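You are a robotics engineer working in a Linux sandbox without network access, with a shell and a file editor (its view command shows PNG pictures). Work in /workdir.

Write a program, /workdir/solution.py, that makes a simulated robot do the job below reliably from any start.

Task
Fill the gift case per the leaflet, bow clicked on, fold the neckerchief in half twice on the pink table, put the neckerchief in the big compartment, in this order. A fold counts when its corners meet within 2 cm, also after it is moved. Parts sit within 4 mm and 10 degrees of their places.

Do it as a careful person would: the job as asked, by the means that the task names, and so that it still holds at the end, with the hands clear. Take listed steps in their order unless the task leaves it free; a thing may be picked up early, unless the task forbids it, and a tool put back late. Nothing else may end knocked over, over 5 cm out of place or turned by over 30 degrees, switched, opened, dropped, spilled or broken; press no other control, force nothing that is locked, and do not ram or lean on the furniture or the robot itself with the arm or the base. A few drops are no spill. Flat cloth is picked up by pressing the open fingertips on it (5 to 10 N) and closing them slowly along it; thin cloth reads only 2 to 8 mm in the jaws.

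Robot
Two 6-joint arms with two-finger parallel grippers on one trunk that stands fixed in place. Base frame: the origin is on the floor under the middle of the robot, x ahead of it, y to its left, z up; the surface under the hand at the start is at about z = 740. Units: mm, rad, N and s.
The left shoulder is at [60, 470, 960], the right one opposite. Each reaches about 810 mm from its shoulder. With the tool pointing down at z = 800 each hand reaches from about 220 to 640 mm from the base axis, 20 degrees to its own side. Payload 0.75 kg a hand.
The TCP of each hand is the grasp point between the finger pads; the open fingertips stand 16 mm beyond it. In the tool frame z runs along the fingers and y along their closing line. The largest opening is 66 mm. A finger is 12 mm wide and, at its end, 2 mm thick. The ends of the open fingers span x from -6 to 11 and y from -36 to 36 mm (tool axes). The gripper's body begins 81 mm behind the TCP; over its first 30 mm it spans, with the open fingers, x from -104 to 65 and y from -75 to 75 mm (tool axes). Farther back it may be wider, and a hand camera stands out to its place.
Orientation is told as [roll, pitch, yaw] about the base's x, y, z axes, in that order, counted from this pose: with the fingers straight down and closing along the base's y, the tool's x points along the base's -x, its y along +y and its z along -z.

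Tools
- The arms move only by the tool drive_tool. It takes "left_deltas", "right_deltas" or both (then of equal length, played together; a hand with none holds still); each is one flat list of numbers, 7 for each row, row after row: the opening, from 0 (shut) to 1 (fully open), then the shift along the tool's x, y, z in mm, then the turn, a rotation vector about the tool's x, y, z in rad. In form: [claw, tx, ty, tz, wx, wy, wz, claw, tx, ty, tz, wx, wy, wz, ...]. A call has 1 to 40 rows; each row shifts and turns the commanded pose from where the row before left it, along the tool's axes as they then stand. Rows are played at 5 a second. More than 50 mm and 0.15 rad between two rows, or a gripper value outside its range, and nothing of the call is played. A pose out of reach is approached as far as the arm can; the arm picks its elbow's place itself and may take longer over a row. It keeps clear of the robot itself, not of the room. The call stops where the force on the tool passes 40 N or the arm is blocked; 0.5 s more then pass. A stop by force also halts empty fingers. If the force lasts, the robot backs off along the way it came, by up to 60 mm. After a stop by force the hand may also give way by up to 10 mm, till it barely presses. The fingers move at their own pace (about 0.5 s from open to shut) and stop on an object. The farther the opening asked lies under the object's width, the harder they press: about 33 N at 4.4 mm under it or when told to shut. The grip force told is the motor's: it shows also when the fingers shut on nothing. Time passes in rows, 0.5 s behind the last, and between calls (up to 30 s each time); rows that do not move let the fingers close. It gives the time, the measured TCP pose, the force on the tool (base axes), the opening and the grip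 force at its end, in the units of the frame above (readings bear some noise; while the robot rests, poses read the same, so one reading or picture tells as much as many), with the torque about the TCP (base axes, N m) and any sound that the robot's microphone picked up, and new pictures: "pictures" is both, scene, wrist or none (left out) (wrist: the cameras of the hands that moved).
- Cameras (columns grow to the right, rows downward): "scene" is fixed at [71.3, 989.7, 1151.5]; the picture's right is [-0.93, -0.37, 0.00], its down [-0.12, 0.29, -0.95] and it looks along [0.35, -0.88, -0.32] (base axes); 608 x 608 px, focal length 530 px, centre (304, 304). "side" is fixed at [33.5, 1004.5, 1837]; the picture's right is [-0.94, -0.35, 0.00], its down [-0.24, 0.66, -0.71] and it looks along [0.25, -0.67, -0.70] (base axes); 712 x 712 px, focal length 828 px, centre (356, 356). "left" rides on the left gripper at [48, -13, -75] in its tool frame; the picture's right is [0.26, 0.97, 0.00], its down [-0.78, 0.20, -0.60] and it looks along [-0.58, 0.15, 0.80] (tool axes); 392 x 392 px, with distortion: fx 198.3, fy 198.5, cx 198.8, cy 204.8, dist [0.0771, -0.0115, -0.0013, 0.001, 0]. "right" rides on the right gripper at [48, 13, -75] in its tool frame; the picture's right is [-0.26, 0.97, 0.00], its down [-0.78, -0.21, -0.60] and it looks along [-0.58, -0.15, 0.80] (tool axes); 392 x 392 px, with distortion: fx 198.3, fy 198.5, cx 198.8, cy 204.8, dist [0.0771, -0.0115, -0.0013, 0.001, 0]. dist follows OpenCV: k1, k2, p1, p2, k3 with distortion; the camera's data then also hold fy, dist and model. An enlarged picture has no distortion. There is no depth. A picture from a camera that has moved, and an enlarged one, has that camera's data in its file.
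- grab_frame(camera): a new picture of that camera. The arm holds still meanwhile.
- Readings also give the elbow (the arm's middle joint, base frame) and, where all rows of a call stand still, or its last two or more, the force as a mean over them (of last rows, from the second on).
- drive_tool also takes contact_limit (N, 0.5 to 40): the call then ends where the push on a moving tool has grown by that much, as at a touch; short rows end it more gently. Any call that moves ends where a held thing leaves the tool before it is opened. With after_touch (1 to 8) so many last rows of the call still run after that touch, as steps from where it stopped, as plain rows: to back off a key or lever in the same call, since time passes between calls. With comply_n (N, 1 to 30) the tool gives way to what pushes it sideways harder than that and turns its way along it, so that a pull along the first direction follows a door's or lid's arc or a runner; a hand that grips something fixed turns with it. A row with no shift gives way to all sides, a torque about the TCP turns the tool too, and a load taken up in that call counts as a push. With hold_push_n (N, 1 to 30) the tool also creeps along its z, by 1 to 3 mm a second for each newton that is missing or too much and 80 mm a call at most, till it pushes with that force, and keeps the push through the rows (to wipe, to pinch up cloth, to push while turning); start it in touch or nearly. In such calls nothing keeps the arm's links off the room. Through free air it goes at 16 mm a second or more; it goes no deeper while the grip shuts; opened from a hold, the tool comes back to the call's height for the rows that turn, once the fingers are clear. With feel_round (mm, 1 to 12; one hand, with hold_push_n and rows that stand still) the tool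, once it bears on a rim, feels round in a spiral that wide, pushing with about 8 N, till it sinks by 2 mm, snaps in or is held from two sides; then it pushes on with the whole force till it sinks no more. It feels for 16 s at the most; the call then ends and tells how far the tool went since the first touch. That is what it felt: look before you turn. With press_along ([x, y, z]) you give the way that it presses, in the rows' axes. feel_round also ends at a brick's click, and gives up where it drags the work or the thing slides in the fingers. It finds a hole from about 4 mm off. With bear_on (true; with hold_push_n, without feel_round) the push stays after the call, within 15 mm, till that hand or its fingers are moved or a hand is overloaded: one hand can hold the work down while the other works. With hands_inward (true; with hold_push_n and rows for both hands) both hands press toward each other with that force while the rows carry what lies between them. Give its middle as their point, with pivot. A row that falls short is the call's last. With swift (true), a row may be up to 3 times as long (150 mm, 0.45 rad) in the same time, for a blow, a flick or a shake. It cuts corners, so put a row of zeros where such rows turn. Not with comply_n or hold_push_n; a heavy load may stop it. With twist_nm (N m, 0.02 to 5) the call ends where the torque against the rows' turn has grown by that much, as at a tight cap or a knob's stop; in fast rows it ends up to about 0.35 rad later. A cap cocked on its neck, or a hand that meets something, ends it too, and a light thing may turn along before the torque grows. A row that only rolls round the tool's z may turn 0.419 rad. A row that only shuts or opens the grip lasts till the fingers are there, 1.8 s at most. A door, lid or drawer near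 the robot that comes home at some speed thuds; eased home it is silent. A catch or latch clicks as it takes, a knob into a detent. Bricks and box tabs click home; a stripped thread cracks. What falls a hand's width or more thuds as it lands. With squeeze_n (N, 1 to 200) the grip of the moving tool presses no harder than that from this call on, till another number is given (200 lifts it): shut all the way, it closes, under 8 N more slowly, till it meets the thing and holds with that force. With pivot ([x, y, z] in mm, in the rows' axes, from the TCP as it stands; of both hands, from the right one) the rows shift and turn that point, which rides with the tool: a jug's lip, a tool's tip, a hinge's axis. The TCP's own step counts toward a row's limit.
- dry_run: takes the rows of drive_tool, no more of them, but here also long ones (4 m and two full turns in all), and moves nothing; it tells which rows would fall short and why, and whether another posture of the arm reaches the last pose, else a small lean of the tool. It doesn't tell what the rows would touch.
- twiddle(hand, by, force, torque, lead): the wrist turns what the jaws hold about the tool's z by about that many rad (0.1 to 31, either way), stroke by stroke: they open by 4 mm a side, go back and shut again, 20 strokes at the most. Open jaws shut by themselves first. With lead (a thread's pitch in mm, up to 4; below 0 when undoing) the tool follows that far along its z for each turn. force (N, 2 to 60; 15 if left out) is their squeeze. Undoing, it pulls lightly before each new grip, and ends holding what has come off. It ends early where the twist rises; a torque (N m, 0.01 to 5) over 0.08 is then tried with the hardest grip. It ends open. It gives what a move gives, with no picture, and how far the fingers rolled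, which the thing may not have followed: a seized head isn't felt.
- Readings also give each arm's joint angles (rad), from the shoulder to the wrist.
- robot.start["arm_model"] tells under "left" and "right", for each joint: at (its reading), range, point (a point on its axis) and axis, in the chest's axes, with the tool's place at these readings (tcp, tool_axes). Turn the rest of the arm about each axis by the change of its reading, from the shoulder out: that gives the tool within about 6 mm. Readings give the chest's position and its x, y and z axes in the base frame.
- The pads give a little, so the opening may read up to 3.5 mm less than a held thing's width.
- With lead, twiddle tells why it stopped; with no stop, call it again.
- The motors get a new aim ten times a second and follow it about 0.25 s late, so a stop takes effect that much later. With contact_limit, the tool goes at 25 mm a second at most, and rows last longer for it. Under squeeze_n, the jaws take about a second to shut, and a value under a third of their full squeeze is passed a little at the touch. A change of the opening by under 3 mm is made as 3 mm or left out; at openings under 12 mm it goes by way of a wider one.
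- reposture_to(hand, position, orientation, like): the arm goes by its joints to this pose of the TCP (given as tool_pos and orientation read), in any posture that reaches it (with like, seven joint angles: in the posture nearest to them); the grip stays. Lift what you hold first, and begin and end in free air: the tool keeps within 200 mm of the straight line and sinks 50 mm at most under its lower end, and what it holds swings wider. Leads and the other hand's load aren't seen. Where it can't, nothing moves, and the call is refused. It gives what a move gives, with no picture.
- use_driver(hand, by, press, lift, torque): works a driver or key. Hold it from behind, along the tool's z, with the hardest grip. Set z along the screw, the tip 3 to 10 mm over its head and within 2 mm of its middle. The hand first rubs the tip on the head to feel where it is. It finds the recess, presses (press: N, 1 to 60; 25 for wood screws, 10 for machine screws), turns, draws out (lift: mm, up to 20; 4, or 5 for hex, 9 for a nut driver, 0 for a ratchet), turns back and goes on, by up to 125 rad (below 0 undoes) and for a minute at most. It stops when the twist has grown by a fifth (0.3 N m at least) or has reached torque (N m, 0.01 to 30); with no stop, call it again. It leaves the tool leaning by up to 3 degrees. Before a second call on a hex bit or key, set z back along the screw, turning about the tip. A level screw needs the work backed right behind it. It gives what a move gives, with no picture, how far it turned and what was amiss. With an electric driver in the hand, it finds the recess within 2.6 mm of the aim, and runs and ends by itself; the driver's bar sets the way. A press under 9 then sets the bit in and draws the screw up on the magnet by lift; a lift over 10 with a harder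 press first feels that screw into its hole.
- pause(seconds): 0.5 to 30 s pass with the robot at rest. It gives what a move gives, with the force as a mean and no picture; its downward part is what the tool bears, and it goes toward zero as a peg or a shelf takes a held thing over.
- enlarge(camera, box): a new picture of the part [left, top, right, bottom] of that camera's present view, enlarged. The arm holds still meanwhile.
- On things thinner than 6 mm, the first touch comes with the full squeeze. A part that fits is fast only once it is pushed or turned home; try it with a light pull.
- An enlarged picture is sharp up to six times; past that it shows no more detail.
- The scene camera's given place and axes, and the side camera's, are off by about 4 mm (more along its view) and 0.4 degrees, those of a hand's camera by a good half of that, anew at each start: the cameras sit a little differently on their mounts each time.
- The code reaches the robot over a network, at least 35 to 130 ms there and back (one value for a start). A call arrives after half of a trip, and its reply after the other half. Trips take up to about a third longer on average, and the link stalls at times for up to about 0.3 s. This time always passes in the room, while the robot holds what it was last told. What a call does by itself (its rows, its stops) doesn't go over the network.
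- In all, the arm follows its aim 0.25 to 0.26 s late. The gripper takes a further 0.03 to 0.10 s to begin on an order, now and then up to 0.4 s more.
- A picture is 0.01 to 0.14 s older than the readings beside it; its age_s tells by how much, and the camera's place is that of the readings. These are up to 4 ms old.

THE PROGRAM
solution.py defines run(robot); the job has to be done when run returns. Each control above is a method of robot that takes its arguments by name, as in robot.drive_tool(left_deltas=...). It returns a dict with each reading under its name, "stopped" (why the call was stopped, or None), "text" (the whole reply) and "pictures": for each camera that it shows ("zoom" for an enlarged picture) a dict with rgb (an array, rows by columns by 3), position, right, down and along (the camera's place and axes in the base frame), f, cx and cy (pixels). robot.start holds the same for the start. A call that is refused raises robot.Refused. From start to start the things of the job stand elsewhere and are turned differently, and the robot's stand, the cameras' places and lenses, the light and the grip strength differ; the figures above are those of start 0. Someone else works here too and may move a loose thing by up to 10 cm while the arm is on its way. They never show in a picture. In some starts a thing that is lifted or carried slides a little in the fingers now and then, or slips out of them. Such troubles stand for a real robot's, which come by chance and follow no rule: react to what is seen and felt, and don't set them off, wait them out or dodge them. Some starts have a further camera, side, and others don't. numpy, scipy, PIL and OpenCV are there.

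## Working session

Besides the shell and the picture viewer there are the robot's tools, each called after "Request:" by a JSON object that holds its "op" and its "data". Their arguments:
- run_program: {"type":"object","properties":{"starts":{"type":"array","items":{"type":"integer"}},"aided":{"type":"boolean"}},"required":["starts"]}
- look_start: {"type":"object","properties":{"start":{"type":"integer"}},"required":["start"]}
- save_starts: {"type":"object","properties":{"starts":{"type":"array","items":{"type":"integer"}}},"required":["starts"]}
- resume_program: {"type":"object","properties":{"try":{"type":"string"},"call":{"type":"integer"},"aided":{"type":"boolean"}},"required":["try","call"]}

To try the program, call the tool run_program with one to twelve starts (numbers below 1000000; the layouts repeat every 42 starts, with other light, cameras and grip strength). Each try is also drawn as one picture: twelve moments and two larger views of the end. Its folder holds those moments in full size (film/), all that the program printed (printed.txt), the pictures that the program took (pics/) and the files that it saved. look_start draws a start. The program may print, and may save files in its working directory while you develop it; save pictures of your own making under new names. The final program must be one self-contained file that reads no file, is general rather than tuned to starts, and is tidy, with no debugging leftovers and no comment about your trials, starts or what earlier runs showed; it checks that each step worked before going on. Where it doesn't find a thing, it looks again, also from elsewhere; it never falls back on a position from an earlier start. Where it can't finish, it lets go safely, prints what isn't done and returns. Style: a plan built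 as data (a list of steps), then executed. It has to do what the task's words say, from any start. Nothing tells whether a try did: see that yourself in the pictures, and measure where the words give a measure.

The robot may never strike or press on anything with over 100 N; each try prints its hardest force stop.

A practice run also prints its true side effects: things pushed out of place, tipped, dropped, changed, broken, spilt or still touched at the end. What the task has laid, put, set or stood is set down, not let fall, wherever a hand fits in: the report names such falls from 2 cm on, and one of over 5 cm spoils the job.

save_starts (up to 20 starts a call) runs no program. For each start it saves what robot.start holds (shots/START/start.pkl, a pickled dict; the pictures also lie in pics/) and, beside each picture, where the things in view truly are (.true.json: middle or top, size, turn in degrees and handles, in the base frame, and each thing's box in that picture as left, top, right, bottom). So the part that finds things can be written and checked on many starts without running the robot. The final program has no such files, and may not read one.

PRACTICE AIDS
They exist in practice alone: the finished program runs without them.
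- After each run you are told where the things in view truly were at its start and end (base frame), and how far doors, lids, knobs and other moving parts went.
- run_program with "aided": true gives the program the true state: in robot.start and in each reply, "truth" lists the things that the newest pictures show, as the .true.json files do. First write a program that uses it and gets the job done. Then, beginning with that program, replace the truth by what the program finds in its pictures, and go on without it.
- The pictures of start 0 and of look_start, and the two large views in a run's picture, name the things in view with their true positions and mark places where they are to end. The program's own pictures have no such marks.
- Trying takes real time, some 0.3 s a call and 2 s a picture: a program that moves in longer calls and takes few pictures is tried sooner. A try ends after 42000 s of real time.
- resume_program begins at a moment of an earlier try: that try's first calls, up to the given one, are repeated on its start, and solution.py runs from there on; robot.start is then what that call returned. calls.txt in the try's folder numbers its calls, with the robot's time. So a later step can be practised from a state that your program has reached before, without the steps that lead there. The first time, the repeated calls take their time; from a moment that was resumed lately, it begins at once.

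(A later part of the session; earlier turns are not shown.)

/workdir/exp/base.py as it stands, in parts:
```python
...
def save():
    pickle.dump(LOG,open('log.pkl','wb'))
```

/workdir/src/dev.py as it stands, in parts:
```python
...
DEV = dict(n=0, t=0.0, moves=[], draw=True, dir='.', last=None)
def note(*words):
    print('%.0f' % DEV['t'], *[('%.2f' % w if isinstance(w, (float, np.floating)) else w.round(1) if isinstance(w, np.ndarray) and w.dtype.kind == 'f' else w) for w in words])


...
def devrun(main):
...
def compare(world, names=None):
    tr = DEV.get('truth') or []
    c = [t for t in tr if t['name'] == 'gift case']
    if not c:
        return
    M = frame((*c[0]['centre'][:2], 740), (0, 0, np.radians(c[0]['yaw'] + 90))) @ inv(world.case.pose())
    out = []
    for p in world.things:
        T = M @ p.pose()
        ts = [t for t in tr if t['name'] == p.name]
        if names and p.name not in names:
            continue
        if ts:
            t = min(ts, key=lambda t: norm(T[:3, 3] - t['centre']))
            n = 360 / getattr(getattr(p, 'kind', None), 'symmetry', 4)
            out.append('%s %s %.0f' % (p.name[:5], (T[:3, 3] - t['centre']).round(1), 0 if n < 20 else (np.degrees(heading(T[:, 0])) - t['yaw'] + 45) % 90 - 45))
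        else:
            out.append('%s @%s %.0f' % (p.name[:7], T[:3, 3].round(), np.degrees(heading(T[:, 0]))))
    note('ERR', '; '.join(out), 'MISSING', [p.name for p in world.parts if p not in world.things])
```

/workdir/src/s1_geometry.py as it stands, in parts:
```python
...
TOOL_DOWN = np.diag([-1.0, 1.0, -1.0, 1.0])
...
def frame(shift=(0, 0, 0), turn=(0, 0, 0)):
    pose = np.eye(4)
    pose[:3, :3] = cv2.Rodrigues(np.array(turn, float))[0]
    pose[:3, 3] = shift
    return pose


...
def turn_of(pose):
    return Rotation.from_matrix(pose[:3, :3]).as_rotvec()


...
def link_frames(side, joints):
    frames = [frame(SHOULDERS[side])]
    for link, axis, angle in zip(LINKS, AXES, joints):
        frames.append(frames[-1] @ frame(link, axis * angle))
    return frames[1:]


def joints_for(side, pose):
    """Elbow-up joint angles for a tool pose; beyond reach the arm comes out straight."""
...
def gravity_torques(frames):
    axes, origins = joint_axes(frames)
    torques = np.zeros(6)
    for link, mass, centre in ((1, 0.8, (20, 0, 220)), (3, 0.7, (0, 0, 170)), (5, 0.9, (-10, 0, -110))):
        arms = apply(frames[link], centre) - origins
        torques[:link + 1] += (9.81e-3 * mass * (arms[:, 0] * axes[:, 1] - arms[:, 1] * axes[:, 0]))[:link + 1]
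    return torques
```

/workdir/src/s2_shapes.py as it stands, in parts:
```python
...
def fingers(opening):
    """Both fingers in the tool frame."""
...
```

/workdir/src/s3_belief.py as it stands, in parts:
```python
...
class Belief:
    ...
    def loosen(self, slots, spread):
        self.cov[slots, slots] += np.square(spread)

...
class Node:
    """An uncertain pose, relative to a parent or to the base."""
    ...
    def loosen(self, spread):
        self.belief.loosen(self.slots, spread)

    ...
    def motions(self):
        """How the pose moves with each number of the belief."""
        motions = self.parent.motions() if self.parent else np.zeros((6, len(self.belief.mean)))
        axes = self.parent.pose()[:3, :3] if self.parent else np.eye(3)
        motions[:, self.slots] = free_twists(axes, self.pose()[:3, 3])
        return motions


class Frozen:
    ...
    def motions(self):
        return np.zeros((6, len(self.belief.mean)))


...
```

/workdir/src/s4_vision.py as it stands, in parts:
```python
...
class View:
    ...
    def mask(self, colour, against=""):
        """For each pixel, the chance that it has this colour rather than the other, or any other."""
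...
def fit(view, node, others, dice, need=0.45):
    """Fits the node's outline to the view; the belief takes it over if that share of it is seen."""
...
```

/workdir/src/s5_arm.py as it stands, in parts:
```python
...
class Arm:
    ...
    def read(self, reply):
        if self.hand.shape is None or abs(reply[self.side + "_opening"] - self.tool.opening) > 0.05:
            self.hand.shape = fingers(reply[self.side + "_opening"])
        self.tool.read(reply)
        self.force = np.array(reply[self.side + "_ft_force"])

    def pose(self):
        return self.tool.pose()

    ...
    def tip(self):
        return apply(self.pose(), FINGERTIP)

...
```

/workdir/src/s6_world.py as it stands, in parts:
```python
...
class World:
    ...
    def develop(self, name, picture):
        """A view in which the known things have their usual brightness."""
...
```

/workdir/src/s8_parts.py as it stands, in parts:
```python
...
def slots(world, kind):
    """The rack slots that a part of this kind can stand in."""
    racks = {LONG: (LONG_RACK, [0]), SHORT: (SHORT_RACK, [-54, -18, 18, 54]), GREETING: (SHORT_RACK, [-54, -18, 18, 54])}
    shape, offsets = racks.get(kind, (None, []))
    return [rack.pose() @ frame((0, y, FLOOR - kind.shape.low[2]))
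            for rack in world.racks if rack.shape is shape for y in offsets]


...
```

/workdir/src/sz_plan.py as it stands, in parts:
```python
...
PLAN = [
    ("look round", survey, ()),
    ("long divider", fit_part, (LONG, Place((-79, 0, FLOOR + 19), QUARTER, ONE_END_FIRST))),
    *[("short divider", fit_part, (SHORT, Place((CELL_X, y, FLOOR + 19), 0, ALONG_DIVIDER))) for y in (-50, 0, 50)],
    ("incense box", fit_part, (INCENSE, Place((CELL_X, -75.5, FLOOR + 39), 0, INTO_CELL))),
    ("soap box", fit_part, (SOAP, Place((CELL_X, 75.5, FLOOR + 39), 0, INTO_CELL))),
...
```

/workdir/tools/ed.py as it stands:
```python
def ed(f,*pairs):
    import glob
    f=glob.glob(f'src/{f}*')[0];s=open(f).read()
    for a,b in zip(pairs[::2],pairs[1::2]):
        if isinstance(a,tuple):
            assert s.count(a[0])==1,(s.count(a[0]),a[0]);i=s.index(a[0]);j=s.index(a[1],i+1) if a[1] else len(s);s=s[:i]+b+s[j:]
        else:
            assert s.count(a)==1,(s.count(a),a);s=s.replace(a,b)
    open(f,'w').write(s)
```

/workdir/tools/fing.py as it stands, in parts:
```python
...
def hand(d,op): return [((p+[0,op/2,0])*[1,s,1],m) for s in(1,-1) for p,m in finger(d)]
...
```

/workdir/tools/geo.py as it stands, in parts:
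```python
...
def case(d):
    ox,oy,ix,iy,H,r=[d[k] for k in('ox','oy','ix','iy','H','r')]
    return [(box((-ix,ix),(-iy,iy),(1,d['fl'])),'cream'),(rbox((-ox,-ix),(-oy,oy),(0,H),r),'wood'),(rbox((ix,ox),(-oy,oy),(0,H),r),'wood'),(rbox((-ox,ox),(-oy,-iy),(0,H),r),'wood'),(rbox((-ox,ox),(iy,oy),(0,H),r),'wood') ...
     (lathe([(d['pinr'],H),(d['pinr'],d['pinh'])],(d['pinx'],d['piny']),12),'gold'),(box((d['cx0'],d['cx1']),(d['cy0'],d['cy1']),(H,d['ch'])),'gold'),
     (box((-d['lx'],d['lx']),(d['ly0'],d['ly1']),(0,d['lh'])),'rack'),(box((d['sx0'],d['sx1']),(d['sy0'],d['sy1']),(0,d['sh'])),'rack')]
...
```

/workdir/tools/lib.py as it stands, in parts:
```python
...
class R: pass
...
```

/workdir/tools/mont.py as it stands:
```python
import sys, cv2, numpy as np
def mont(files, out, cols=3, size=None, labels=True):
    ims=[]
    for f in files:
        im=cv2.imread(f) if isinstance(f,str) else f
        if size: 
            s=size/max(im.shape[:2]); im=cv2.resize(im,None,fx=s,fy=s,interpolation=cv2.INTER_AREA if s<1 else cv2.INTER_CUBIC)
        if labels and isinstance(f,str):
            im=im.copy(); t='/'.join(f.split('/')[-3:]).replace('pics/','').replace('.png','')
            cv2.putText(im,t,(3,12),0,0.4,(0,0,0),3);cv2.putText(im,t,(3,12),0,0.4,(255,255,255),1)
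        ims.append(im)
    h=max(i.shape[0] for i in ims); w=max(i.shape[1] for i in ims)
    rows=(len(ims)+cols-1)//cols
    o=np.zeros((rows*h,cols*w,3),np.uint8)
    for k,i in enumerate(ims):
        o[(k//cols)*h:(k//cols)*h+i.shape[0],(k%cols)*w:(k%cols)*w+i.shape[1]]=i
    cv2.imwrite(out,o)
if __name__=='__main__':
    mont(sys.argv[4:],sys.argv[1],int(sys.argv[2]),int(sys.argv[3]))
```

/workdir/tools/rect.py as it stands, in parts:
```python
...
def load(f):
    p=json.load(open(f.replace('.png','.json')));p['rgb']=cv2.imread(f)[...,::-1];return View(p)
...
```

View /workdir/tmp/m.png

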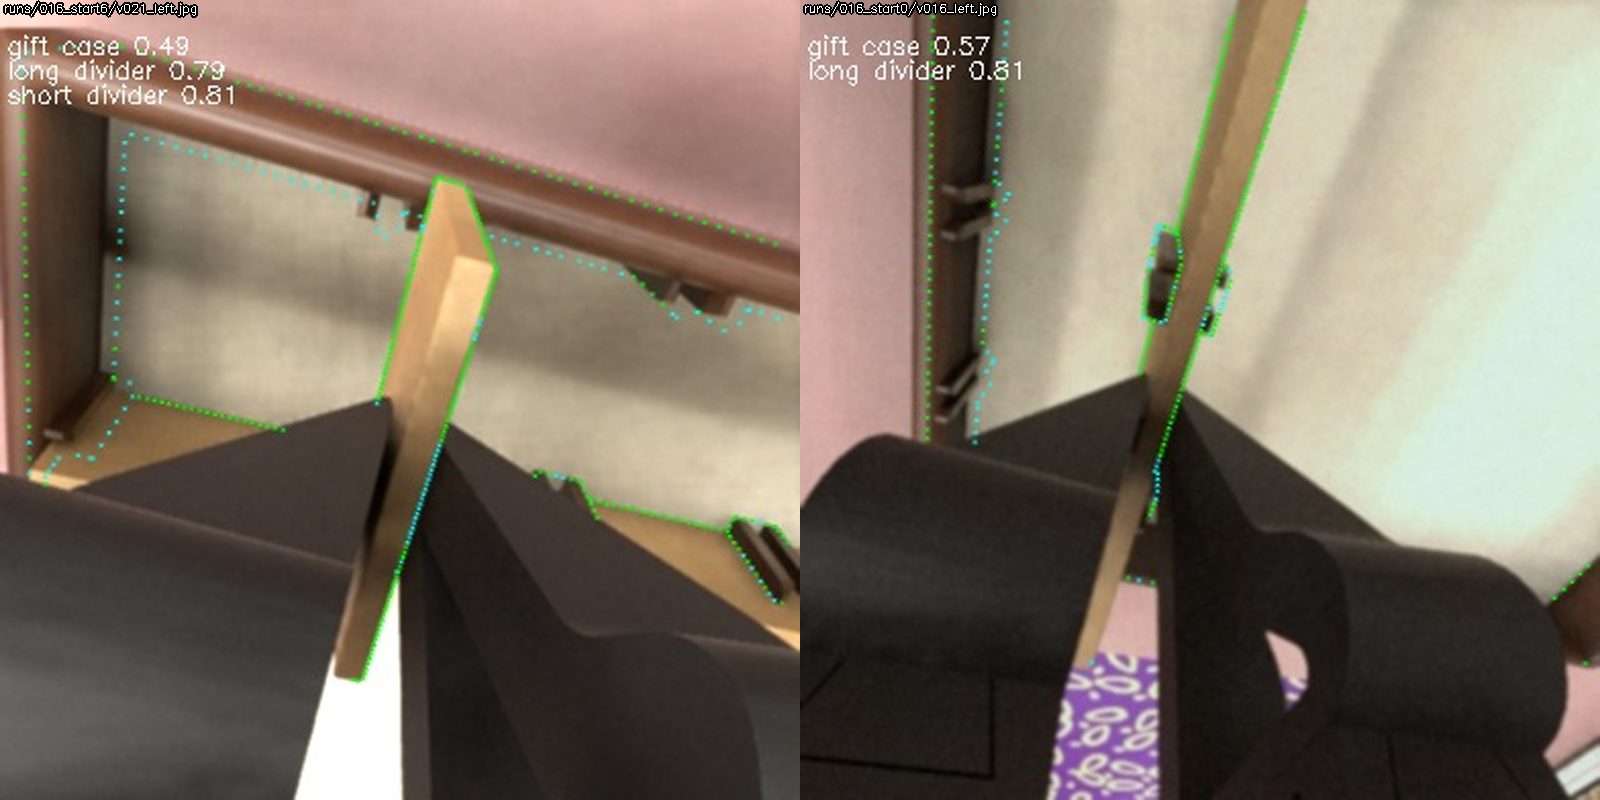

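```bash
cd /workdir; cat > tmp/a.py <<'E'
exec(open('tools/lib.py').read())
np.set_printoptions(precision=1,suppress=True,linewidth=250,formatter={'float':lambda x:'%5.1f'%x})
M=pickle.load(open('runs/016_start6/moves.pkl','rb'));last=None
for s,path,cmd,q,b,f,t in M:
    if s!='left':continue
    if last is not None and t>50:
        d=lambda v:np.clip(v*1e3,-99,99)
        print('%5.1f'%t,'%2d'%len(path),'want',d(path[-1]-last),'got',d(q-last),'cmd-q',d(cmd-q),'tip',(link_frames(s,q)[-1]-link_frames(s,path[-1])[-1])[:3,3])
    last=q
E
python3 tmp/a.py
```

```text
 53.3  9 want [-99.0  99.0 -99.0 -13.6 -99.0  99.0] got [-99.0  99.0 -99.0 -17.3 -99.0  99.0] cmd-q [ -1.6 -10.1  -1.5   1.5  -9.0  -2.4] tip [ -5.9   3.2  -8.0]
 55.2  2 want [  4.4   0.5 -11.0  11.9 -17.9  -2.9] got [  4.4   7.4  -0.4  15.7 -21.3  -4.0] cmd-q [  2.1  -9.0  -7.2   0.1  -1.5  -1.8] tip [ -3.2   3.0  -5.7]
 56.3  1 want [  0.1  -6.4 -10.5  -3.7   3.2   1.6] got [  0.0 -10.0   2.1  -6.9  -3.3   5.5] cmd-q [  2.1 -31.7 -15.0  -1.0  11.4  -1.0] tip [ -2.6   1.1  -1.5]
 57.4  1 want [  0.1   3.9 -12.6   3.2   6.3  -3.7] got [ -0.8   6.8  -0.3   8.3   0.9 -10.2] cmd-q [  2.9  -3.1 -21.6  -1.4  13.9   2.0] tip [ -2.9   2.6  -4.3]
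 58.4  1 want [  0.9  -2.6 -12.2  -5.0   5.2   6.7] got [ -0.4   2.3 -24.1  -5.5  21.2   7.3] cmd-q [  3.8 -39.7  -4.1  -4.7  -4.5   4.5] tip [  0.0  -0.8   0.8]
 59.9  3 want [  1.3  38.9  19.4   0.5 -67.2  -0.4] got [  2.9  41.6  10.0  -4.2 -60.8   4.3] cmd-q [  1.7  -7.2   5.7   1.5 -11.6  -1.3] tip [  1.4  -1.0   1.0]
 60.9  1 want [ -1.6  -2.5   9.4   4.8  -6.4  -4.6] got [ -0.1  -1.8   0.5   4.0  -3.8  -0.6] cmd-q [ -2.3 -38.6   5.2   1.8  -8.0  -5.2] tip [  2.6  -1.1   1.7]
 62.0  1 want [ -1.5  -0.7   8.9   0.7  -2.7  -4.0] got [ -1.8  -2.1   8.6   1.3  -8.1  -4.8] cmd-q [ -1.4 -36.8   1.5   0.9  -1.3  -2.6] tip [  1.2  -0.9   0.7]
 63.0  1 want [  0.2   1.5   0.3  -0.6   5.4   0.9] got [  0.3  -0.3   1.2  -2.1   5.2  -0.3] cmd-q [ -0.9 -10.4   0.5   0.7   4.4   1.3] tip [ -0.1  -0.2   0.6]
 65.6  3 want [ -0.1 -38.2  -5.6   0.1  44.3  -1.2] got [ -0.8 -34.2  -6.3  -0.2  52.0  -2.0] cmd-q [ -0.1 -40.2  -4.2   1.4  -3.4   3.0] tip [ -1.8   0.8  -1.6]
 70.7 12 want [-99.0  99.0 -99.0  27.2  99.0  99.0] got [-99.0  99.0 -99.0  27.2  99.0  99.0] cmd-q [  1.9  -5.5  -4.7   1.1  -0.8   2.0] tip [ -2.4   0.6  -2.8]
 72.7  1 want [  3.8  14.7 -13.6   3.0   5.2   4.7] got [  3.4  20.9  -4.3   2.9   3.2   3.6] cmd-q [  2.9  -9.7 -13.5   1.3   7.3   4.8] tip [ -1.9   2.7  -5.7]
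 73.8  1 want [  0.3  -6.4  -8.7   0.1   0.9   0.8] got [ -0.1  -5.8  -7.7  -1.0   4.5   3.0] cmd-q [  3.1 -44.2 -10.3   2.3   2.8   2.1] tip [ -0.9   0.7  -0.5]
 74.8  1 want [  0.3  -0.7  -0.6   1.1  -4.3  -2.5] got [  0.1   1.4  -9.3   0.3   0.5  -5.5] cmd-q [  3.2 -46.0  -1.1   2.5  -8.4   0.1] tip [  0.5  -1.3   1.3]
 75.8  1 want [  0.2  -2.1   9.0   0.7  -5.3   2.8] got [  0.9  -4.8   5.9   0.1 -10.5   0.8] cmd-q [  2.4 -42.4   4.1   2.8  -1.0   6.8] tip [  1.4  -1.9   2.1]
 76.9  1 want [ -0.7   2.6   3.3   0.6   4.8   1.9] got [  0.3   0.9   8.2   1.6   5.4   3.3] cmd-q [ -0.1  -5.1  -2.2   1.6   4.0   4.4] tip [ -0.1   1.5  -0.3]
 77.9  1 want [ -1.1   1.7  -4.7  -1.0  -0.9  -1.6] got [ -0.4   7.5  -3.7   0.7   0.6   1.1] cmd-q [ -2.5 -11.7  -7.0  -3.0  -1.2  -2.9] tip [ -0.2   1.6  -3.2]
 81.2 12 want [  6.5  -2.6  58.7 -26.6 -99.0  11.7] got [  8.5  -1.4  57.7 -32.0 -99.0  15.8] cmd-q [ -0.2 -10.3   0.4   0.2  -1.6  -0.5] tip [  0.5  -0.7  -0.4]
 82.8  4 want [ -2.0  31.6   8.8   5.4 -37.1  -4.3] got [ -1.3  30.4   4.7   0.6 -35.1  -0.7] cmd-q [ -2.9  -7.9   3.3   5.6  -7.3  -6.1] tip [  0.2  -1.3   1.7]
 85.8  5 want [ -5.6 -53.1 -15.8   7.1  71.1 -10.1] got [ -6.1 -65.5  -2.6   6.5  67.0  -7.9] cmd-q [  2.3 -33.3 -19.8  -0.9   6.8   1.4] tip [ -1.1   1.1   2.9]
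 91.6 12 want [ 99.0 -99.0  99.0  -5.3 -99.0 -99.0] got [ 99.0 -99.0  99.0 -13.2 -99.0 -99.0] cmd-q [ -0.3  -0.1   3.1   3.6 -10.7  -6.4] tip [  1.9  -1.9   3.2]
 93.2  2 want [ -4.6  50.0 -21.6   9.8 -19.3 -11.8] got [ -6.4  47.0 -25.4   2.3 -18.1 -11.5] cmd-q [ -0.4  -4.8  -5.2   9.2  -6.7  -2.8] tip [  0.7  -2.3   1.5]
 94.4  1 want [  1.6   2.7   4.5   7.1  -1.5  -0.5] got [  2.1   2.5   1.5   9.7  -7.2  -5.8] cmd-q [  2.2  -5.9   2.1   3.2  -0.4   2.7] tip [  2.3  -1.1   0.5]
 95.5  1 want [ -0.7   0.1   3.4  -2.9   5.5   5.2] got [ -2.8   2.2  -0.4  -6.1  10.9  12.5] cmd-q [  2.9  -8.2   4.5   1.7  -0.3  -1.0] tip [ -0.4  -0.9   0.1]
 96.9  3 want [  2.0  67.9  11.9   3.2 -84.1  -7.4] got [  0.5  68.0   6.5   7.4 -81.1 -14.5] cmd-q [  5.2  -7.3   7.7   1.9  -8.9   3.4] tip [  1.6  -1.1   0.8]
 97.9  1 want [  1.5  -0.1   5.7  -4.4  -3.1   7.1] got [  0.2   0.4   1.0  -4.2  -3.2   3.6] cmd-q [  4.9  -9.3   7.0  -0.1  -5.9   5.8] tip [  1.4  -1.5   0.6]
 99.0  1 want [  1.3  -0.5   4.8  -0.3  -0.0   3.5] got [  1.6  -0.5   5.2  -4.8  -5.7   8.5] cmd-q [  4.0 -15.5   4.4   4.4  -0.1  -0.8] tip [  0.5  -0.9  -0.1]
101.5  3 want [  0.6 -60.4  -6.3   4.6  69.3  -1.2] got [ -0.5 -65.4  -0.1   4.9  67.5   1.0] cmd-q [  4.4 -25.3  -7.1   2.2   7.0  -1.6] tip [ -1.4   0.7   0.4]
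105.0 13 want [-99.0  99.0 -99.0  -0.9  99.0 -99.0] got [-99.0  99.0 -99.0  -1.3  99.0 -99.0] cmd-q [  5.6 -20.7  10.4   3.8 -13.8  -2.7] tip [ -4.1   1.4  -5.4]
107.0  1 want [ -5.1   0.5   0.9  24.0 -17.4 -17.1] got [ -3.8   5.9   0.3  28.5 -13.0 -18.4] cmd-q [ -1.2 -17.8   8.3   5.1  -6.2  -3.3] tip [  0.7   2.0  -2.6]
108.0  1 want [ -1.1  -5.2  -0.6  -6.2  -3.7   1.6] got [ -0.4  -3.4  -1.9  -0.7   2.2   0.1] cmd-q [ -1.4 -50.4   7.6  -4.4 -10.1   2.9] tip [  0.8   1.6  -0.5]
109.2  1 want [ -0.6  -1.7   0.6  -6.5  -5.5   1.7] got [ -0.8  -6.8   3.4  -9.8  -4.2   7.6] cmd-q [ -0.9 -44.6   6.0   1.4  -8.7  -3.0] tip [ -0.8   0.0   1.9]
110.3  1 want [  0.2   5.2  -3.4   2.5  -0.9  -5.8] got [ -0.1   5.7  -1.8   5.2  -4.1  -9.2] cmd-q [ -0.1 -10.6  -0.3   3.3  -5.0  -2.9] tip [  0.3   0.1  -0.7]
113.4 11 want [  4.4  36.6   4.1  -2.9 -39.8   6.6] got [  7.4  23.4   5.1  -6.7 -35.0   1.1] cmd-q [ -3.5   2.9   5.2   2.9 -11.3   1.1] tip [  1.1  -0.2   6.7]
```

```bash
cd /workdir; cat > tmp/a.py <<'E'
exec(open('tools/lib.py').read())
np.set_printoptions(precision=1,suppress=True,linewidth=250,formatter={'float':lambda x:'%5.1f'%x})
L=pickle.load(open('runs/016_start6/log.pkl','rb'))
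for n,k,r in L[45:64]:
    if 'left_joint angles' not in r: print(n,list(r));continue
    T=frame(r['left_tool_pos'],Rotation.from_euler('xyz',r['left_orientation']).as_rotvec())@TOOL_DOWN
    q=np.array(r['left_joint angles'])
    print(n,r['time_s'],r['left_joint angles'],(joints_for('left',T)-q[[0,1,3,4,5,6]])*1e3, r['left_ft_force'],r['left_torque'])
print(L[50][2]['text'])
E
python3 tmp/a.py
```

```text
drive_tool 81.2 [1.012, 0.819, 0.0, 1.176, -0.038, 1.201, -0.579] [-2024.2  -0.1   0.5  74.0  -1.2 1158.8] [-0.7, 1.3, 0.8] [-0.05, -0.03, 0.02]
drive_tool 82.8 [1.014, 0.848, 0.0, 1.183, -0.038, 1.164, -0.578] [-2027.5   1.3  -1.8  74.6   0.6 1157.1] [1.4, -0.5, 1.8] [0.11, 0.06, 0.01]
drive_tool 83.9 [1.019, 0.852, 0.0, 1.183, -0.044, 1.164, -0.569] [-2038.1  -0.4  -0.5  87.7  -1.2 1137.6] [-0.5, 0.5, 1.7] [-0.03, 0.01, 0.03]
drive_tool 85.8 [1.019, 0.784, 0.0, 1.178, -0.044, 1.232, -0.571] [-2038.5  -0.1   0.6  87.1  -0.4 1142.2] [0.3, -1.4, -3.0] [-0.09, -0.04, 0.0]
enlarge ['stopped', 'text', '1.06 times; it has an f, cx and cy of its own', 'truth', 'pictures']
grab_frame ['stopped', 'text', 'taken', 'truth', 'pictures']
drive_tool 91.6 [0.63, 0.143, 0.0, 2.335, -0.03, 0.702, 0.604] [-1260.3  -0.6   0.2  59.9   0.2 -1210.1] [0.6, -0.3, 0.7] [0.09, 0.06, -0.01]
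enlarge ['stopped', 'text', '1.40 times; it has an f, cx and cy of its own', 'truth', 'pictures']
drive_tool 93.2 [0.637, 0.188, 0.0, 2.311, -0.031, 0.684, 0.616] [-1273.7   1.4  -1.3  63.2   0.1 -1233.6] [-1.2, 1.6, 1.9] [0.05, 0.1, 0.03]
drive_tool 94.4 [0.634, 0.192, 0.0, 2.309, -0.042, 0.681, 0.623] [-1268.5  -0.1   2.2  83.9  -4.1 -1246.3] [0.2, 0.0, 1.6] [0.0, 0.06, 0.06]
drive_tool 95.5 [0.637, 0.194, 0.0, 2.311, -0.035, 0.686, 0.609] [-1274.3   0.2  -0.1  70.8   1.8 -1219.8] [0.9, -0.9, -0.7] [-0.06, -0.07, -0.03]
drive_tool 96.9 [0.637, 0.262, 0.0, 2.318, -0.044, 0.606, 0.625] [-1273.8   0.1  -0.7  87.2   0.7 -1250.3] [0.7, 0.5, 1.2] [0.02, 0.11, 0.06]
drive_tool 97.9 [0.637, 0.262, 0.0, 2.32, -0.038, 0.604, 0.621] [-1273.7   0.5  -1.7  77.0  -0.4 -1242.7] [0.7, 0.3, 1.0] [0.11, 0.08, -0.03]
drive_tool 99.0 [0.635, 0.262, 0.0, 2.323, -0.033, 0.599, 0.613] [-1270.0   0.0   0.6  67.2  -1.2 -1226.3] [0.3, 0.1, -0.7] [-0.04, -0.06, -0.01]
drive_tool 100.0 [0.634, 0.262, 0.0, 2.323, -0.038, 0.599, 0.613] [-1268.5   0.9   0.4  76.8  -0.2 -1227.5] [0.3, 0.1, 0.4] [-0.06, -0.05, 0.03]
drive_tool 101.5 [0.634, 0.195, 0.0, 2.325, -0.037, 0.665, 0.609] [-1269.5   1.6  -1.6  76.1   0.3 -1221.3] [0.0, -0.1, -3.3] [-0.05, -0.05, 0.0]
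drive_tool 105.0 [1.082, 0.808, 0.0, 1.114, -0.037, 1.293, 1.061] [-2164.6   0.4  -0.5  74.8   0.5 -2123.1] [-1.5, 3.7, 0.7] [0.07, 0.07, -0.01]
enlarge ['stopped', 'text', '1.89 times; it has an f, cx and cy of its own', 'truth', 'pictures']
enlarge ['stopped', 'text', '6.02 times; it has an f, cx and cy of its own', 'truth', 'pictures']
taken
```

```bash
cd /workdir; ls runs/*/moves.pkl; cat > tmp/a.py <<'E'
exec(open('tools/lib.py').read())
np.set_printoptions(precision=1,suppress=True,linewidth=250,formatter={'float':lambda x:'%6.1f'%x})
for f in sorted(glob.glob('runs/016*/moves.pkl')):
  M=pickle.load(open(f,'rb'));last=None;D=[[] for j in range(6)]
  for s,path,cmd,q,b,F,t in M:
    if s!='left':continue
    if last is not None and norm(F)<6:
        P=np.r_[[last],path];load=gravity_torques(link_frames(s,q))
        for j in range(6):
            v=P[-1,j]-P[-2,j]
            if abs(v)>0.002 and (q-last)[j]*v>0 and abs(q-last)[j]>0.002: D[j].append((load[j],v*1e3,(cmd-q)[j]*1e3,q[j],len(path)))
    last=q
  print(f)
  for j in range(6):
    d=np.array(D[j]);
    A=np.c_[np.ones(len(d)),d[:,0]*(j in(1,2,4)),np.sign(d[:,1]),np.sign(d[:,1])*abs(d[:,0])*(j in (1,2))]
    x=np.linalg.lstsq(A,d[:,2],rcond=None)[0];print(j,len(d),x,'%.1f'%np.std(A@x-d[:,2]))
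    if j in(1,2):
        for sg in(1,-1):
            e=d[d[:,1]*sg>0];e=e[np.argsort(e[:,0 if j==1 else 3])];print(' load',e[:,0]);print(' q   ',e[:,3]);print(' v   ',e[:,1]);print(' c-q ',e[:,2])
E
python3 tmp/a.py
```

```text
runs/015_start0/moves.pkl
runs/015_start1/moves.pkl
runs/015_start10/moves.pkl
runs/015_start13/moves.pkl
runs/016_start0/moves.pkl
runs/016_start6/moves.pkl
runs/016_start0/moves.pkl
0 2 [  -1.5    0.0    1.5    0.0] 1.0
1 16 [  -6.9   -1.9    4.0    1.5] 1.8
 load [   4.9    5.1    5.1    8.1    8.2    9.0    9.0    9.1    9.1]
 q    [   0.2    0.3    0.3    0.7    0.7    0.8    0.8    0.8    0.8]
 v    [  16.8    6.1   22.9   17.9   16.2   21.2    2.1   29.3    5.4]
 c-q  [  -4.5   -5.0   -6.1   -4.7   -3.7   -9.0   -6.6   -6.0   -7.5]
 load [   4.9    8.0    8.1    9.0    9.0    9.1    9.1]
 q    [   0.2    0.7    0.7    0.8    0.8    0.8    0.8]
 v    [ -19.7   -3.7  -12.7   -9.9   -2.1   -5.7   -3.7]
 c-q  [ -28.8  -32.8  -36.3  -41.1  -41.9  -43.2  -42.4]
2 10 [  34.5  -11.7  -19.9    7.0] 2.8
 load [   3.6    3.6    2.5    2.2    2.2]
 q    [   1.1    1.1    2.2    2.2    2.3]
 v    [   4.2    3.1    2.3    3.0    7.6]
 c-q  [  -2.7   -1.2    2.1    4.3    4.8]
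 load [   3.6    3.6    3.6    3.6    3.2]
 q    [   1.1    1.1    1.1    1.1    1.5]
 v    [ -11.6  -52.6   -9.6   -5.8   -2.2]
 c-q  [  -6.7  -17.4  -12.8  -16.3   -4.8]
3 6 [   2.2    0.0    3.0    0.0] 3.1
4 19 [   0.3   21.4    2.4    0.0] 2.9
5 7 [  -1.6    0.0    2.6    0.0] 4.1
runs/016_start6/moves.pkl
0 4 [   0.8    0.0    1.6    0.0] 0.4
1 17 [  -3.1   -2.6    2.6    1.5] 4.6
 load [   4.6    4.6    4.8    7.8    7.8    7.9    9.0    9.0    9.0    9.0    9.0]
 q    [   0.2    0.2    0.3    0.6    0.6    0.7    0.8    0.8    0.8    0.8    0.8]
 v    [  24.9    2.7   23.1    7.1    3.9   13.4   20.1   10.5   14.7    5.2    8.2]
 c-q  [  -4.8   -5.9   -7.3  -10.1   -3.1   -7.2   -5.5  -20.7   -9.7  -10.6   -7.9]
 load [   4.6    7.8    7.8    8.9    9.0    9.0]
 q    [   0.2    0.6    0.6    0.8    0.8    0.8]
 v    [ -20.1   -6.4  -12.4  -10.4   -5.2   -6.4]
 c-q  [ -25.3  -31.7  -40.2  -33.3  -50.4  -44.2]
2 14 [  13.7   -5.4    0.5    1.4] 3.5
 load [   3.6    3.5    3.1    3.1    2.1    2.1    2.4]
 q    [   1.1    1.2    1.5    1.5    2.3    2.3    2.3]
 v    [   3.3    3.2    5.7    8.9    3.2    4.8    2.6]
 c-q  [  -2.2    0.4    5.7    1.5    7.7    4.4    3.1]
 load [   3.6    3.6    3.5    3.6    3.2    3.2    2.3]
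 q    [   1.1    1.1    1.1    1.2    1.5    1.5    2.3]
 v    [  -8.7   -4.7  -13.6   -4.8  -12.2   -2.6  -11.1]
 c-q  [ -10.3   -7.0  -13.5  -19.8   -4.1   -4.2   -5.2]
3 13 [   1.1    0.0    1.7    0.0] 2.8
4 21 [  -1.4  -26.1    4.6    0.0] 3.7
5 12 [   0.9    0.0    1.8    0.0] 2.7
```

```bash
cd /workdir; cat >> src/dev.py <<'E'


def snap(world):
    nodes = list(world.cameras.values()) + [a.hand for a in world.arms.values()] + [world.case] + world.racks + world.parts
    nodes += [n for n in world.things if n not in nodes]
    nodes = [n for n in nodes if isinstance(n, Node)]
    ref = lambda p: None if p is None else p.side if isinstance(p, Tool) else nodes.index(p)
    shapes = {id(v): k for k, v in globals().items() if isinstance(v, Shape)}
    kinds = {id(v): k for k, v in globals().items() if isinstance(v, Kind)}
    places = [a[1] for _, _, a in PLAN if len(a) == 2]
    return dict(mean=world.belief.mean.copy(), cov=world.belief.cov.astype(np.float64), t=DEV['t'], truth=DEV.get('truth'),
                nodes=[dict(name=n.name, parent=ref(n.parent), anchor=n.anchor, slots=n.slots, shape=shapes.get(id(n.shape)), kind=kinds.get(id(getattr(n, 'kind', None))),
                            place=places.index(n.place) if getattr(n, 'place', None) in places else None, thing=n in world.things) for n in nodes],
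                arms={s: (a.tool.joints, a.tool.load, a.tool.opening, a.grip, ref(a.held) if isinstance(a.held, Node) else None) for s, a in world.arms.items()})


def _develop(self, name, picture, old=World.develop):
    view = old(self, name, picture)
    view.shot = dict(call=len(getattr(self.robot, 'log', [])) - 1, camera=name, fits=[])
    DEV.setdefault('shots', []).append(view.shot)
    view.shot['state'] = snap(self)
    return view


def _fit(self, view, node, *a, old=World.fit, **k):
    shot = getattr(view, 'shot', None)
    if shot is not None and not shot['fits']:
        shot['state'] = snap(self)
    share = old(self, view, node, *a, **k)
    if shot is not None and not isinstance(view.camera, Frozen):
        shot['fits'].append((int(node.slots[0]), node.name, share))
    return share


World.develop, World.fit = _develop, _fit
E
python3 - <<'E'
import sys;sys.path.insert(0,'tools')
from ed import ed
ed('dev',"                pickle.dump(DEV['moves'], open('moves.pkl', 'wb'))","                pickle.dump(DEV['moves'], open('moves.pkl', 'wb'))\n                pickle.dump(DEV.get('shots'), open('shots.pkl', 'wb'))")
E
cat >> tools/lib.py <<'E'
from PIL import Image
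_L={}
def loadlog(d):
    if d not in _L: _L[d]=pickle.load(open(d+'/log.pkl','rb'))
    return _L[d]
def reply(d,i):
    r=dict(loadlog(d)[i][2]);r['pictures']={c:dict(p,rgb=np.array(Image.open(f'{d}/pics/{i:03d}_{c}.png').convert('RGB'))) for c,p in r.get('pictures',{}).items()};return r
class Replay:
    Refused=ValueError
    def __init__(s,d): s.d=d;s.i=0;s.start=reply(d,0)
    def __getattr__(s,n):
        def call(**k):
            s.i+=1;assert loadlog(s.d)[s.i][0]==n,(s.i,n);return reply(s.d,s.i)
        return call
_W={}
def unsnap(d,k):
    if d not in _W:
        r=R();r.start=reply(d,0);_W[d]=World(r)
    w=_W[d];w.belief.mean=k['mean'].copy();w.belief.cov=k['cov'].copy();w.things=[];w.parts=[];w.racks=[];N=[]
    for e in k['nodes']:
        n=w.cameras.get(e['name']) or (w.arms[e['name'].split()[0]].hand if e['name'].endswith(' hand') else Node.__new__(Node))
        n.belief,n.name,n.anchor,n.slots=w.belief,e['name'],e['anchor'],e['slots'];N.append(n)
        if e['kind']:
            n.kind=globals()[e['kind']];n.shape=n.kind.shape;n.place=None if e['place'] is None else [a[1] for _,_,a in PLAN if len(a)==2][e['place']];w.parts.append(n)
        elif e['shape']: n.shape=globals()[e['shape']]
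        if e['thing']: w.things.append(n)
        if 'rack' in n.name: w.racks.append(n)
        if n.name=='gift case': w.case=n
    for n,e in zip(N,k['nodes']):
        p=e['parent'];n.parent=None if p is None else w.arms[p].tool if isinstance(p,str) else N[p]
    for s,(q,l,o,g,h) in k['arms'].items():
        a=w.arms[s];a.tool.joints,a.tool.load,a.tool.opening,a.grip=q,l,o,g;a.held=None if h is None else N[h];a.hand.shape=fingers(o)
    w.by={int(n.slots[0]):n for n in N};DEV['truth']=k['truth'];DEV['t']=k['t']
    return w
def shots(d): return pickle.load(open(d+'/shots.pkl','rb'))
def shotview(d,s):
    w=unsnap(d,s['state']);return w,w.develop(s['camera'],list(reply(d,s['call'])['pictures'].values())[0])
E
ls runs/016_start6/pics | head -8; cat > tmp/a.py <<'E'
exec(open('tools/lib.py').read())
d=os.path.abspath(sys.argv[1]);DEV['draw']=False
def main(robot):
    world=World(robot)
    for name,f,a in PLAN:
        note('STEP',name);f(world,*a)
os.makedirs('tmp/r'+d[-1],exist_ok=True);os.chdir('tmp/r'+d[-1]);devrun(main)(Replay(d));os.system(f'tail -3 out.txt; cp shots.pkl {d}')
E
python3 tmp/a.py runs/016_start6 & python3 tmp/a.py runs/016_start0; wait
```

```text
000_left.json
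000_left.png
000_right.json
000_right.png
000_scene.json
000_scene.png
000_side.json
000_side.png
FileNotFoundError: [Errno 2] No such file or directory: '/workdir/runs/016_start6/pics/005_right.png'

real 1.752807855606079 cpu 2.29765663
FileNotFoundError: [Errno 2] No such file or directory: '/workdir/runs/016_start0/pics/005_right.png'

real 1.8093054294586182 cpu 2.352853727
```

```bash
cd /workdir; ls runs/016_start6/pics | grep png | tr '\n' ' '; python3 -c "
import pickle
print([i for i,(n,k,r) in enumerate(pickle.load(open('runs/016_start6/log.pkl','rb'))) if r.get('pictures')])"; head -8 runs/016_start6/calls.txt | cut -c1-150
```

```text
000_left.png 000_right.png 000_scene.png 000_side.png 006_right.png 009_right.png 011_right.png 014_right.png 018_left.png 020_left.png 023_left.png 026_left.png 027_scene.png 028_side.png 031_zoom.png 046_zoom.png 047_zoom.png 048_zoom.png 061_zoom.png 062_scene.png 065_zoom.png 077_zoom.png 078_zoom.png 079_zoom.png [0, 5, 7, 9, 11, 14, 16, 18, 20, 21, 22, 24, 36, 37, 38, 49, 50, 52, 62, 63, 64]
1 1.0 s reposture_to
2 1.9 s reposture_to
3 6.7 s drive_tool
4 9.2 s drive_tool
5 9.3 s grab_frame
6 13.7 s drive_tool
7 13.8 s grab_frame
8 16.5 s drive_tool
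```

```bash
cd /workdir; python3 - <<'E'
s=open('tools/lib.py').read()
s=s.replace("def reply(d,i):\n","def reply(d,i):\n    nums=sorted({int(os.path.basename(f).split('_')[0]) for f in glob.glob(d+'/pics/*.png')});j=nums[min(len(nums)-1,sum(1 for e in loadlog(d)[:i] if e[2].get('pictures')))]\n").replace("pics/{i:03d}_","pics/{j:03d}_")
open('tools/lib.py','w').write(s)
E
python3 tmp/a.py runs/016_start6 & python3 tmp/a.py runs/016_start0; wait
cat > tmp/b.py <<'E'
exec(open('tools/lib.py').read())
ims=[]
for d in ['runs/016_start6','runs/016_start0']:
    for s in shots(d):
        if s['camera']=='left' and any(n=='gift case' and sh>0 for _,n,sh in s['fits']):
            w,v=shotview(d,s);print(d,s['call'],s['fits'])
            m=np.stack([v.mask('wood','table'),v.mask('wood','cream'),v.mask('wood','ply')],-1)*255
            t=np.stack([(v.tints[...,0]+.0)*500,(v.tints[...,1]+.5)*400,v.tints[...,0]*0],-1)
            ims.append(np.vstack([v.rgb,m,t]))
Image.fromarray(np.clip(np.hstack(ims[:5]),0,255).astype(np.uint8)).save('tmp/m.png')
E
python3 tmp/b.py
```

```text
Trouble: it did not go in

real 16.03780174255371 cpu 16.728356342
Trouble: it did not go in

real 16.770046949386597 cpu 17.333380412
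runs/016_start6 14 [(78, 'gift case', np.float64(0.809322033898305)), (21, 'left hand', np.float64(0.8034702549575073))]
runs/016_start6 16 [(78, 'gift case', np.float64(0.8869047619047619)), (21, 'left hand', np.float64(0.8185584092792051))]
runs/016_start6 18 [(78, 'gift case', np.float64(0.8598726114649682)), (21, 'left hand', np.float64(0.7577361563517919))]
runs/016_start6 20 [(78, 'gift case', np.float64(0.9545454545454546)), (21, 'left hand', np.float64(0.9048414023372287))]
runs/016_start6 24 [(21, 'left hand', np.float64(0.8875)), (78, 'gift case', np.float64(0.8938053097345132)), (90, 'long rack', np.float64(0.9326424870466321)), (96, 'short rack', 0.0), (156, 'long divider', np.float64(0.6884422110552764))]
runs/016_start6 36 [(78, 'gift case', np.float64(0.5822784810126582)), (156, 'long divider', np.float64(0.8928571428571429))]
runs/016_start6 49 [(78, 'gift case', np.float64(0.6823529411764706)), (156, 'long divider', np.float64(0.8607594936708861))]
runs/016_start6 62 [(78, 'gift case', np.float64(0.4936708860759494)), (156, 'long divider', np.float64(0.7901234567901234)), (132, 'short divider', np.float64(0.8076923076923077))]
runs/016_start0 14 [(78, 'gift case', np.float64(0.8140495867768595)), (21, 'left hand', np.float64(0.8077084206116467))]
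runs/016_start0 16 [(78, 'gift case', np.float64(0.9337349397590361)), (21, 'left hand', np.float64(0.8903420523138833))]
runs/016_start0 18 [(78, 'gift case', np.float64(0.9605263157894737)), (21, 'left hand', np.float64(0.845771144278607))]
runs/016_start0 20 [(78, 'gift case', np.float64(0.9847328244274809)), (21, 'left hand', np.float64(0.9084645669291344))]
runs/016_start0 33 [(78, 'gift case', np.float64(0.5714285714285714)), (156, 'long divider', np.float64(0.8090452261306532))]
runs/016_start0 45 [(78, 'gift case', np.float64(0.67)), (156, 'long divider', np.float64(0.7142857142857143))]
runs/016_start0 59 [(78, 'gift case', np.float64(0.018518518518518517)), (156, 'long divider', np.float64(0.19801980198019803)), (132, 'short divider', np.float64(0.3669064748201439))]
```

View /workdir/tmp/m.png

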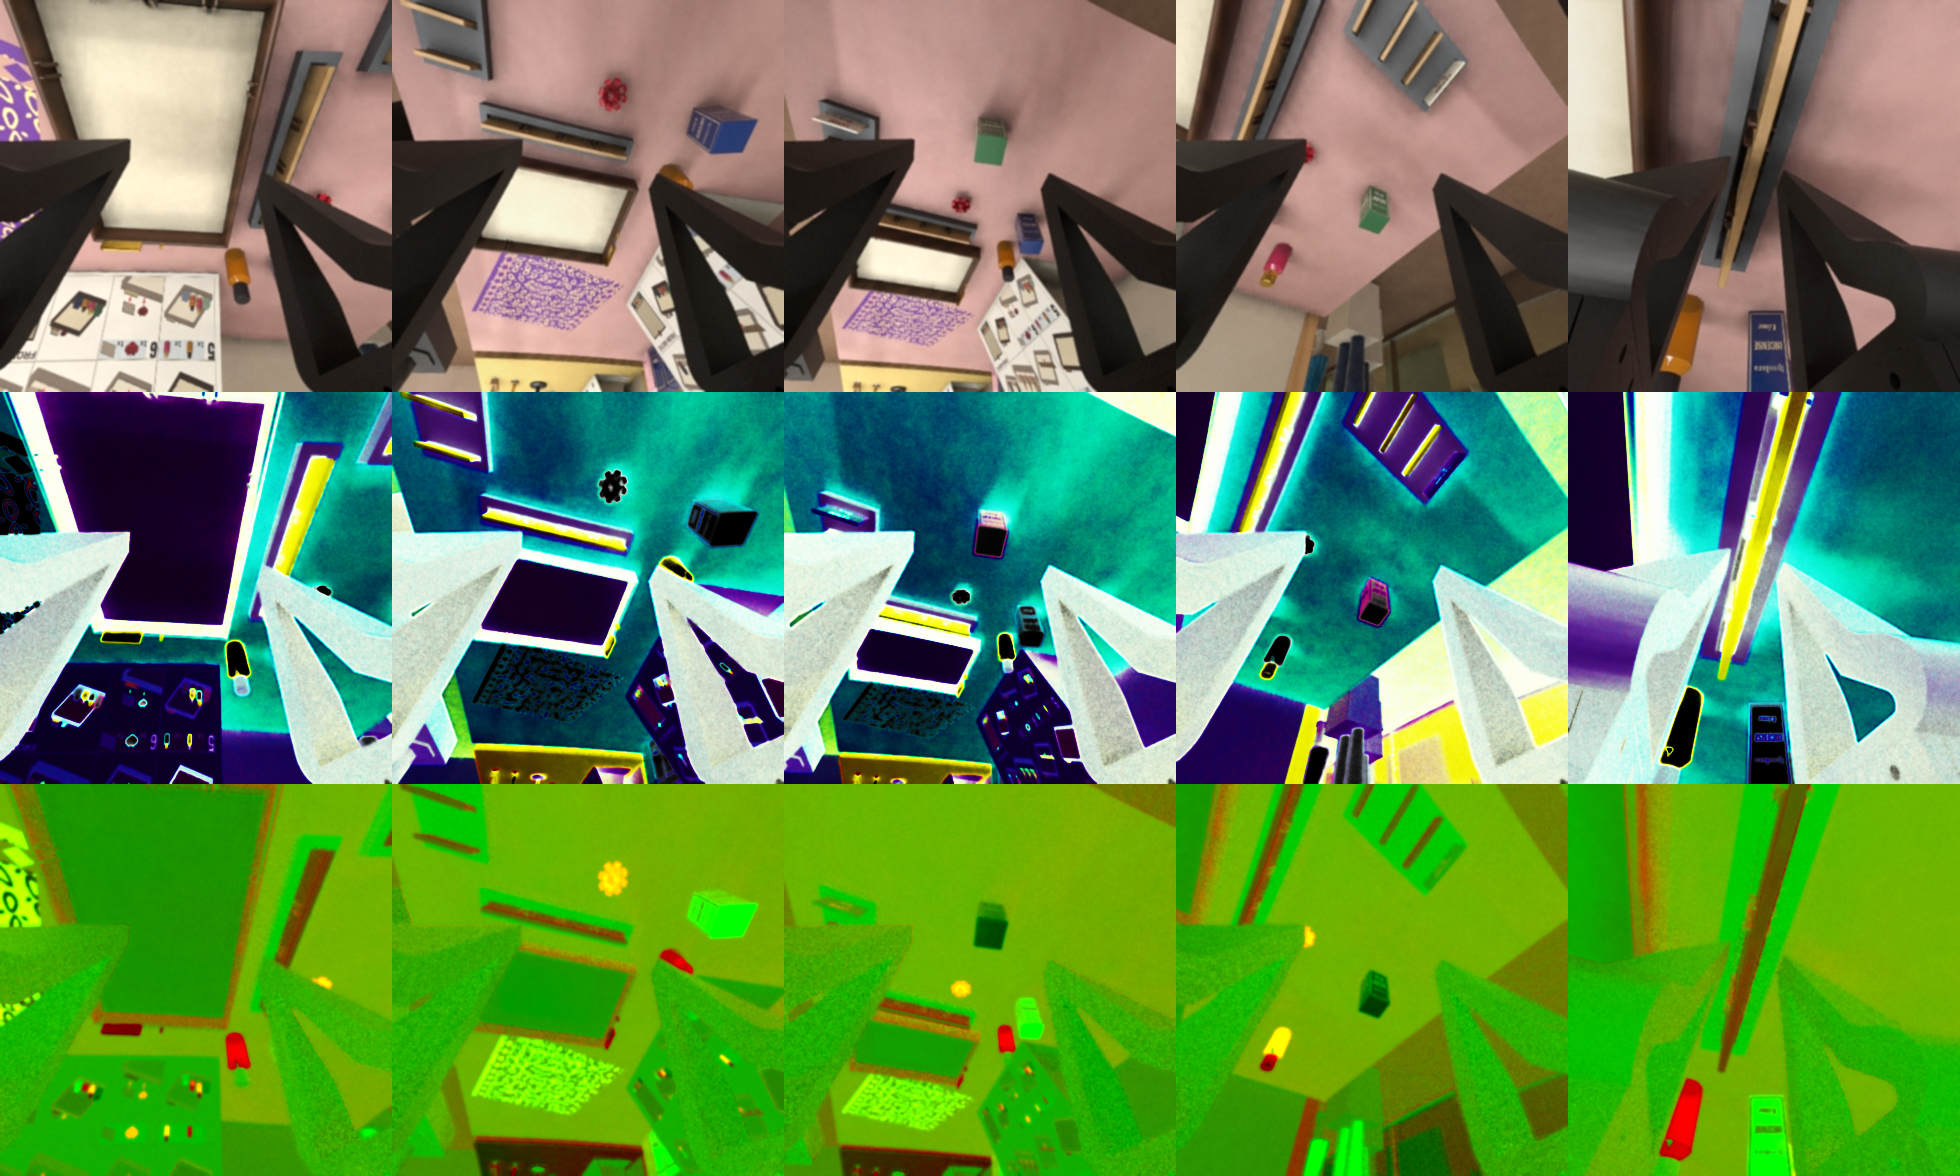

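```bash
cd /workdir; cat > tmp/b.py <<'E'
exec(open('tools/lib.py').read())
ims=[]
for d,c in [('runs/016_start6',36),('runs/016_start6',62),('runs/016_start0',33)]:
    s=[s for s in shots(d) if s['call']==c][0];row=[]
    for k in (0,1):
        w,v=shotview(d,s);a=w.arms['left'];T0=inv(w.case.pose())@a.pose()
        E=w.case.motions()-a.tool.motions();p=a.tip();J=E[:3]+np.cross(E[3:].T,p).T
        if k==0: print('prior sd',np.sqrt(np.diag(J@w.belief.cov@J.T)),np.sqrt(np.diag(E[3:]@w.belief.cov@E[3:].T))*1e3)
        w.belief.loosen(a.tool.wobble,np.array([2,2,2,.01,.01,.01])*k)
        sh=w.fit(v,w.case);T=inv(w.case.pose())@a.pose();print(c,k,round(sh,2),(T-T0)[:3,3],turn_of(T@inv(T0))*1e3)
    m=np.stack([v.mask('wood','table'),v.mask('wood','cream'),v.mask('wood','ply')],-1)*255
    ims.append(np.vstack([v.im[...,::-1],m]))
Image.fromarray(np.clip(np.hstack(ims),0,255).astype(np.uint8)).save('tmp/m.png')
E
python3 tmp/b.py
```

```text
prior sd [0.92 0.71 0.73] [3.23 2.63 2.87]
36 0 0.58 [ 0.31 -0.81  0.39] [-2.47 -0.51 -1.32]
36 1 0.73 [ 0.07 -1.71 -3.09] [-7.23 15.6  -1.9 ]
prior sd [0.7  0.77 0.59] [2.87 2.51 4.06]
62 0 0.49 [-0.69 -0.71  0.06] [-0.84  0.94  3.4 ]
62 1 0.77 [1.82 0.24 2.71] [ 0.26 31.93  4.68]
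prior sd [1.18 0.88 0.73] [3.31 2.76 2.95]
33 0 0.67 [ 2.66 -0.19 -0.33] [-0.01  0.63  1.03]
33 1 0.76 [ 2.83 -1.56 -0.6 ] [-4.01  1.78  7.41]
```

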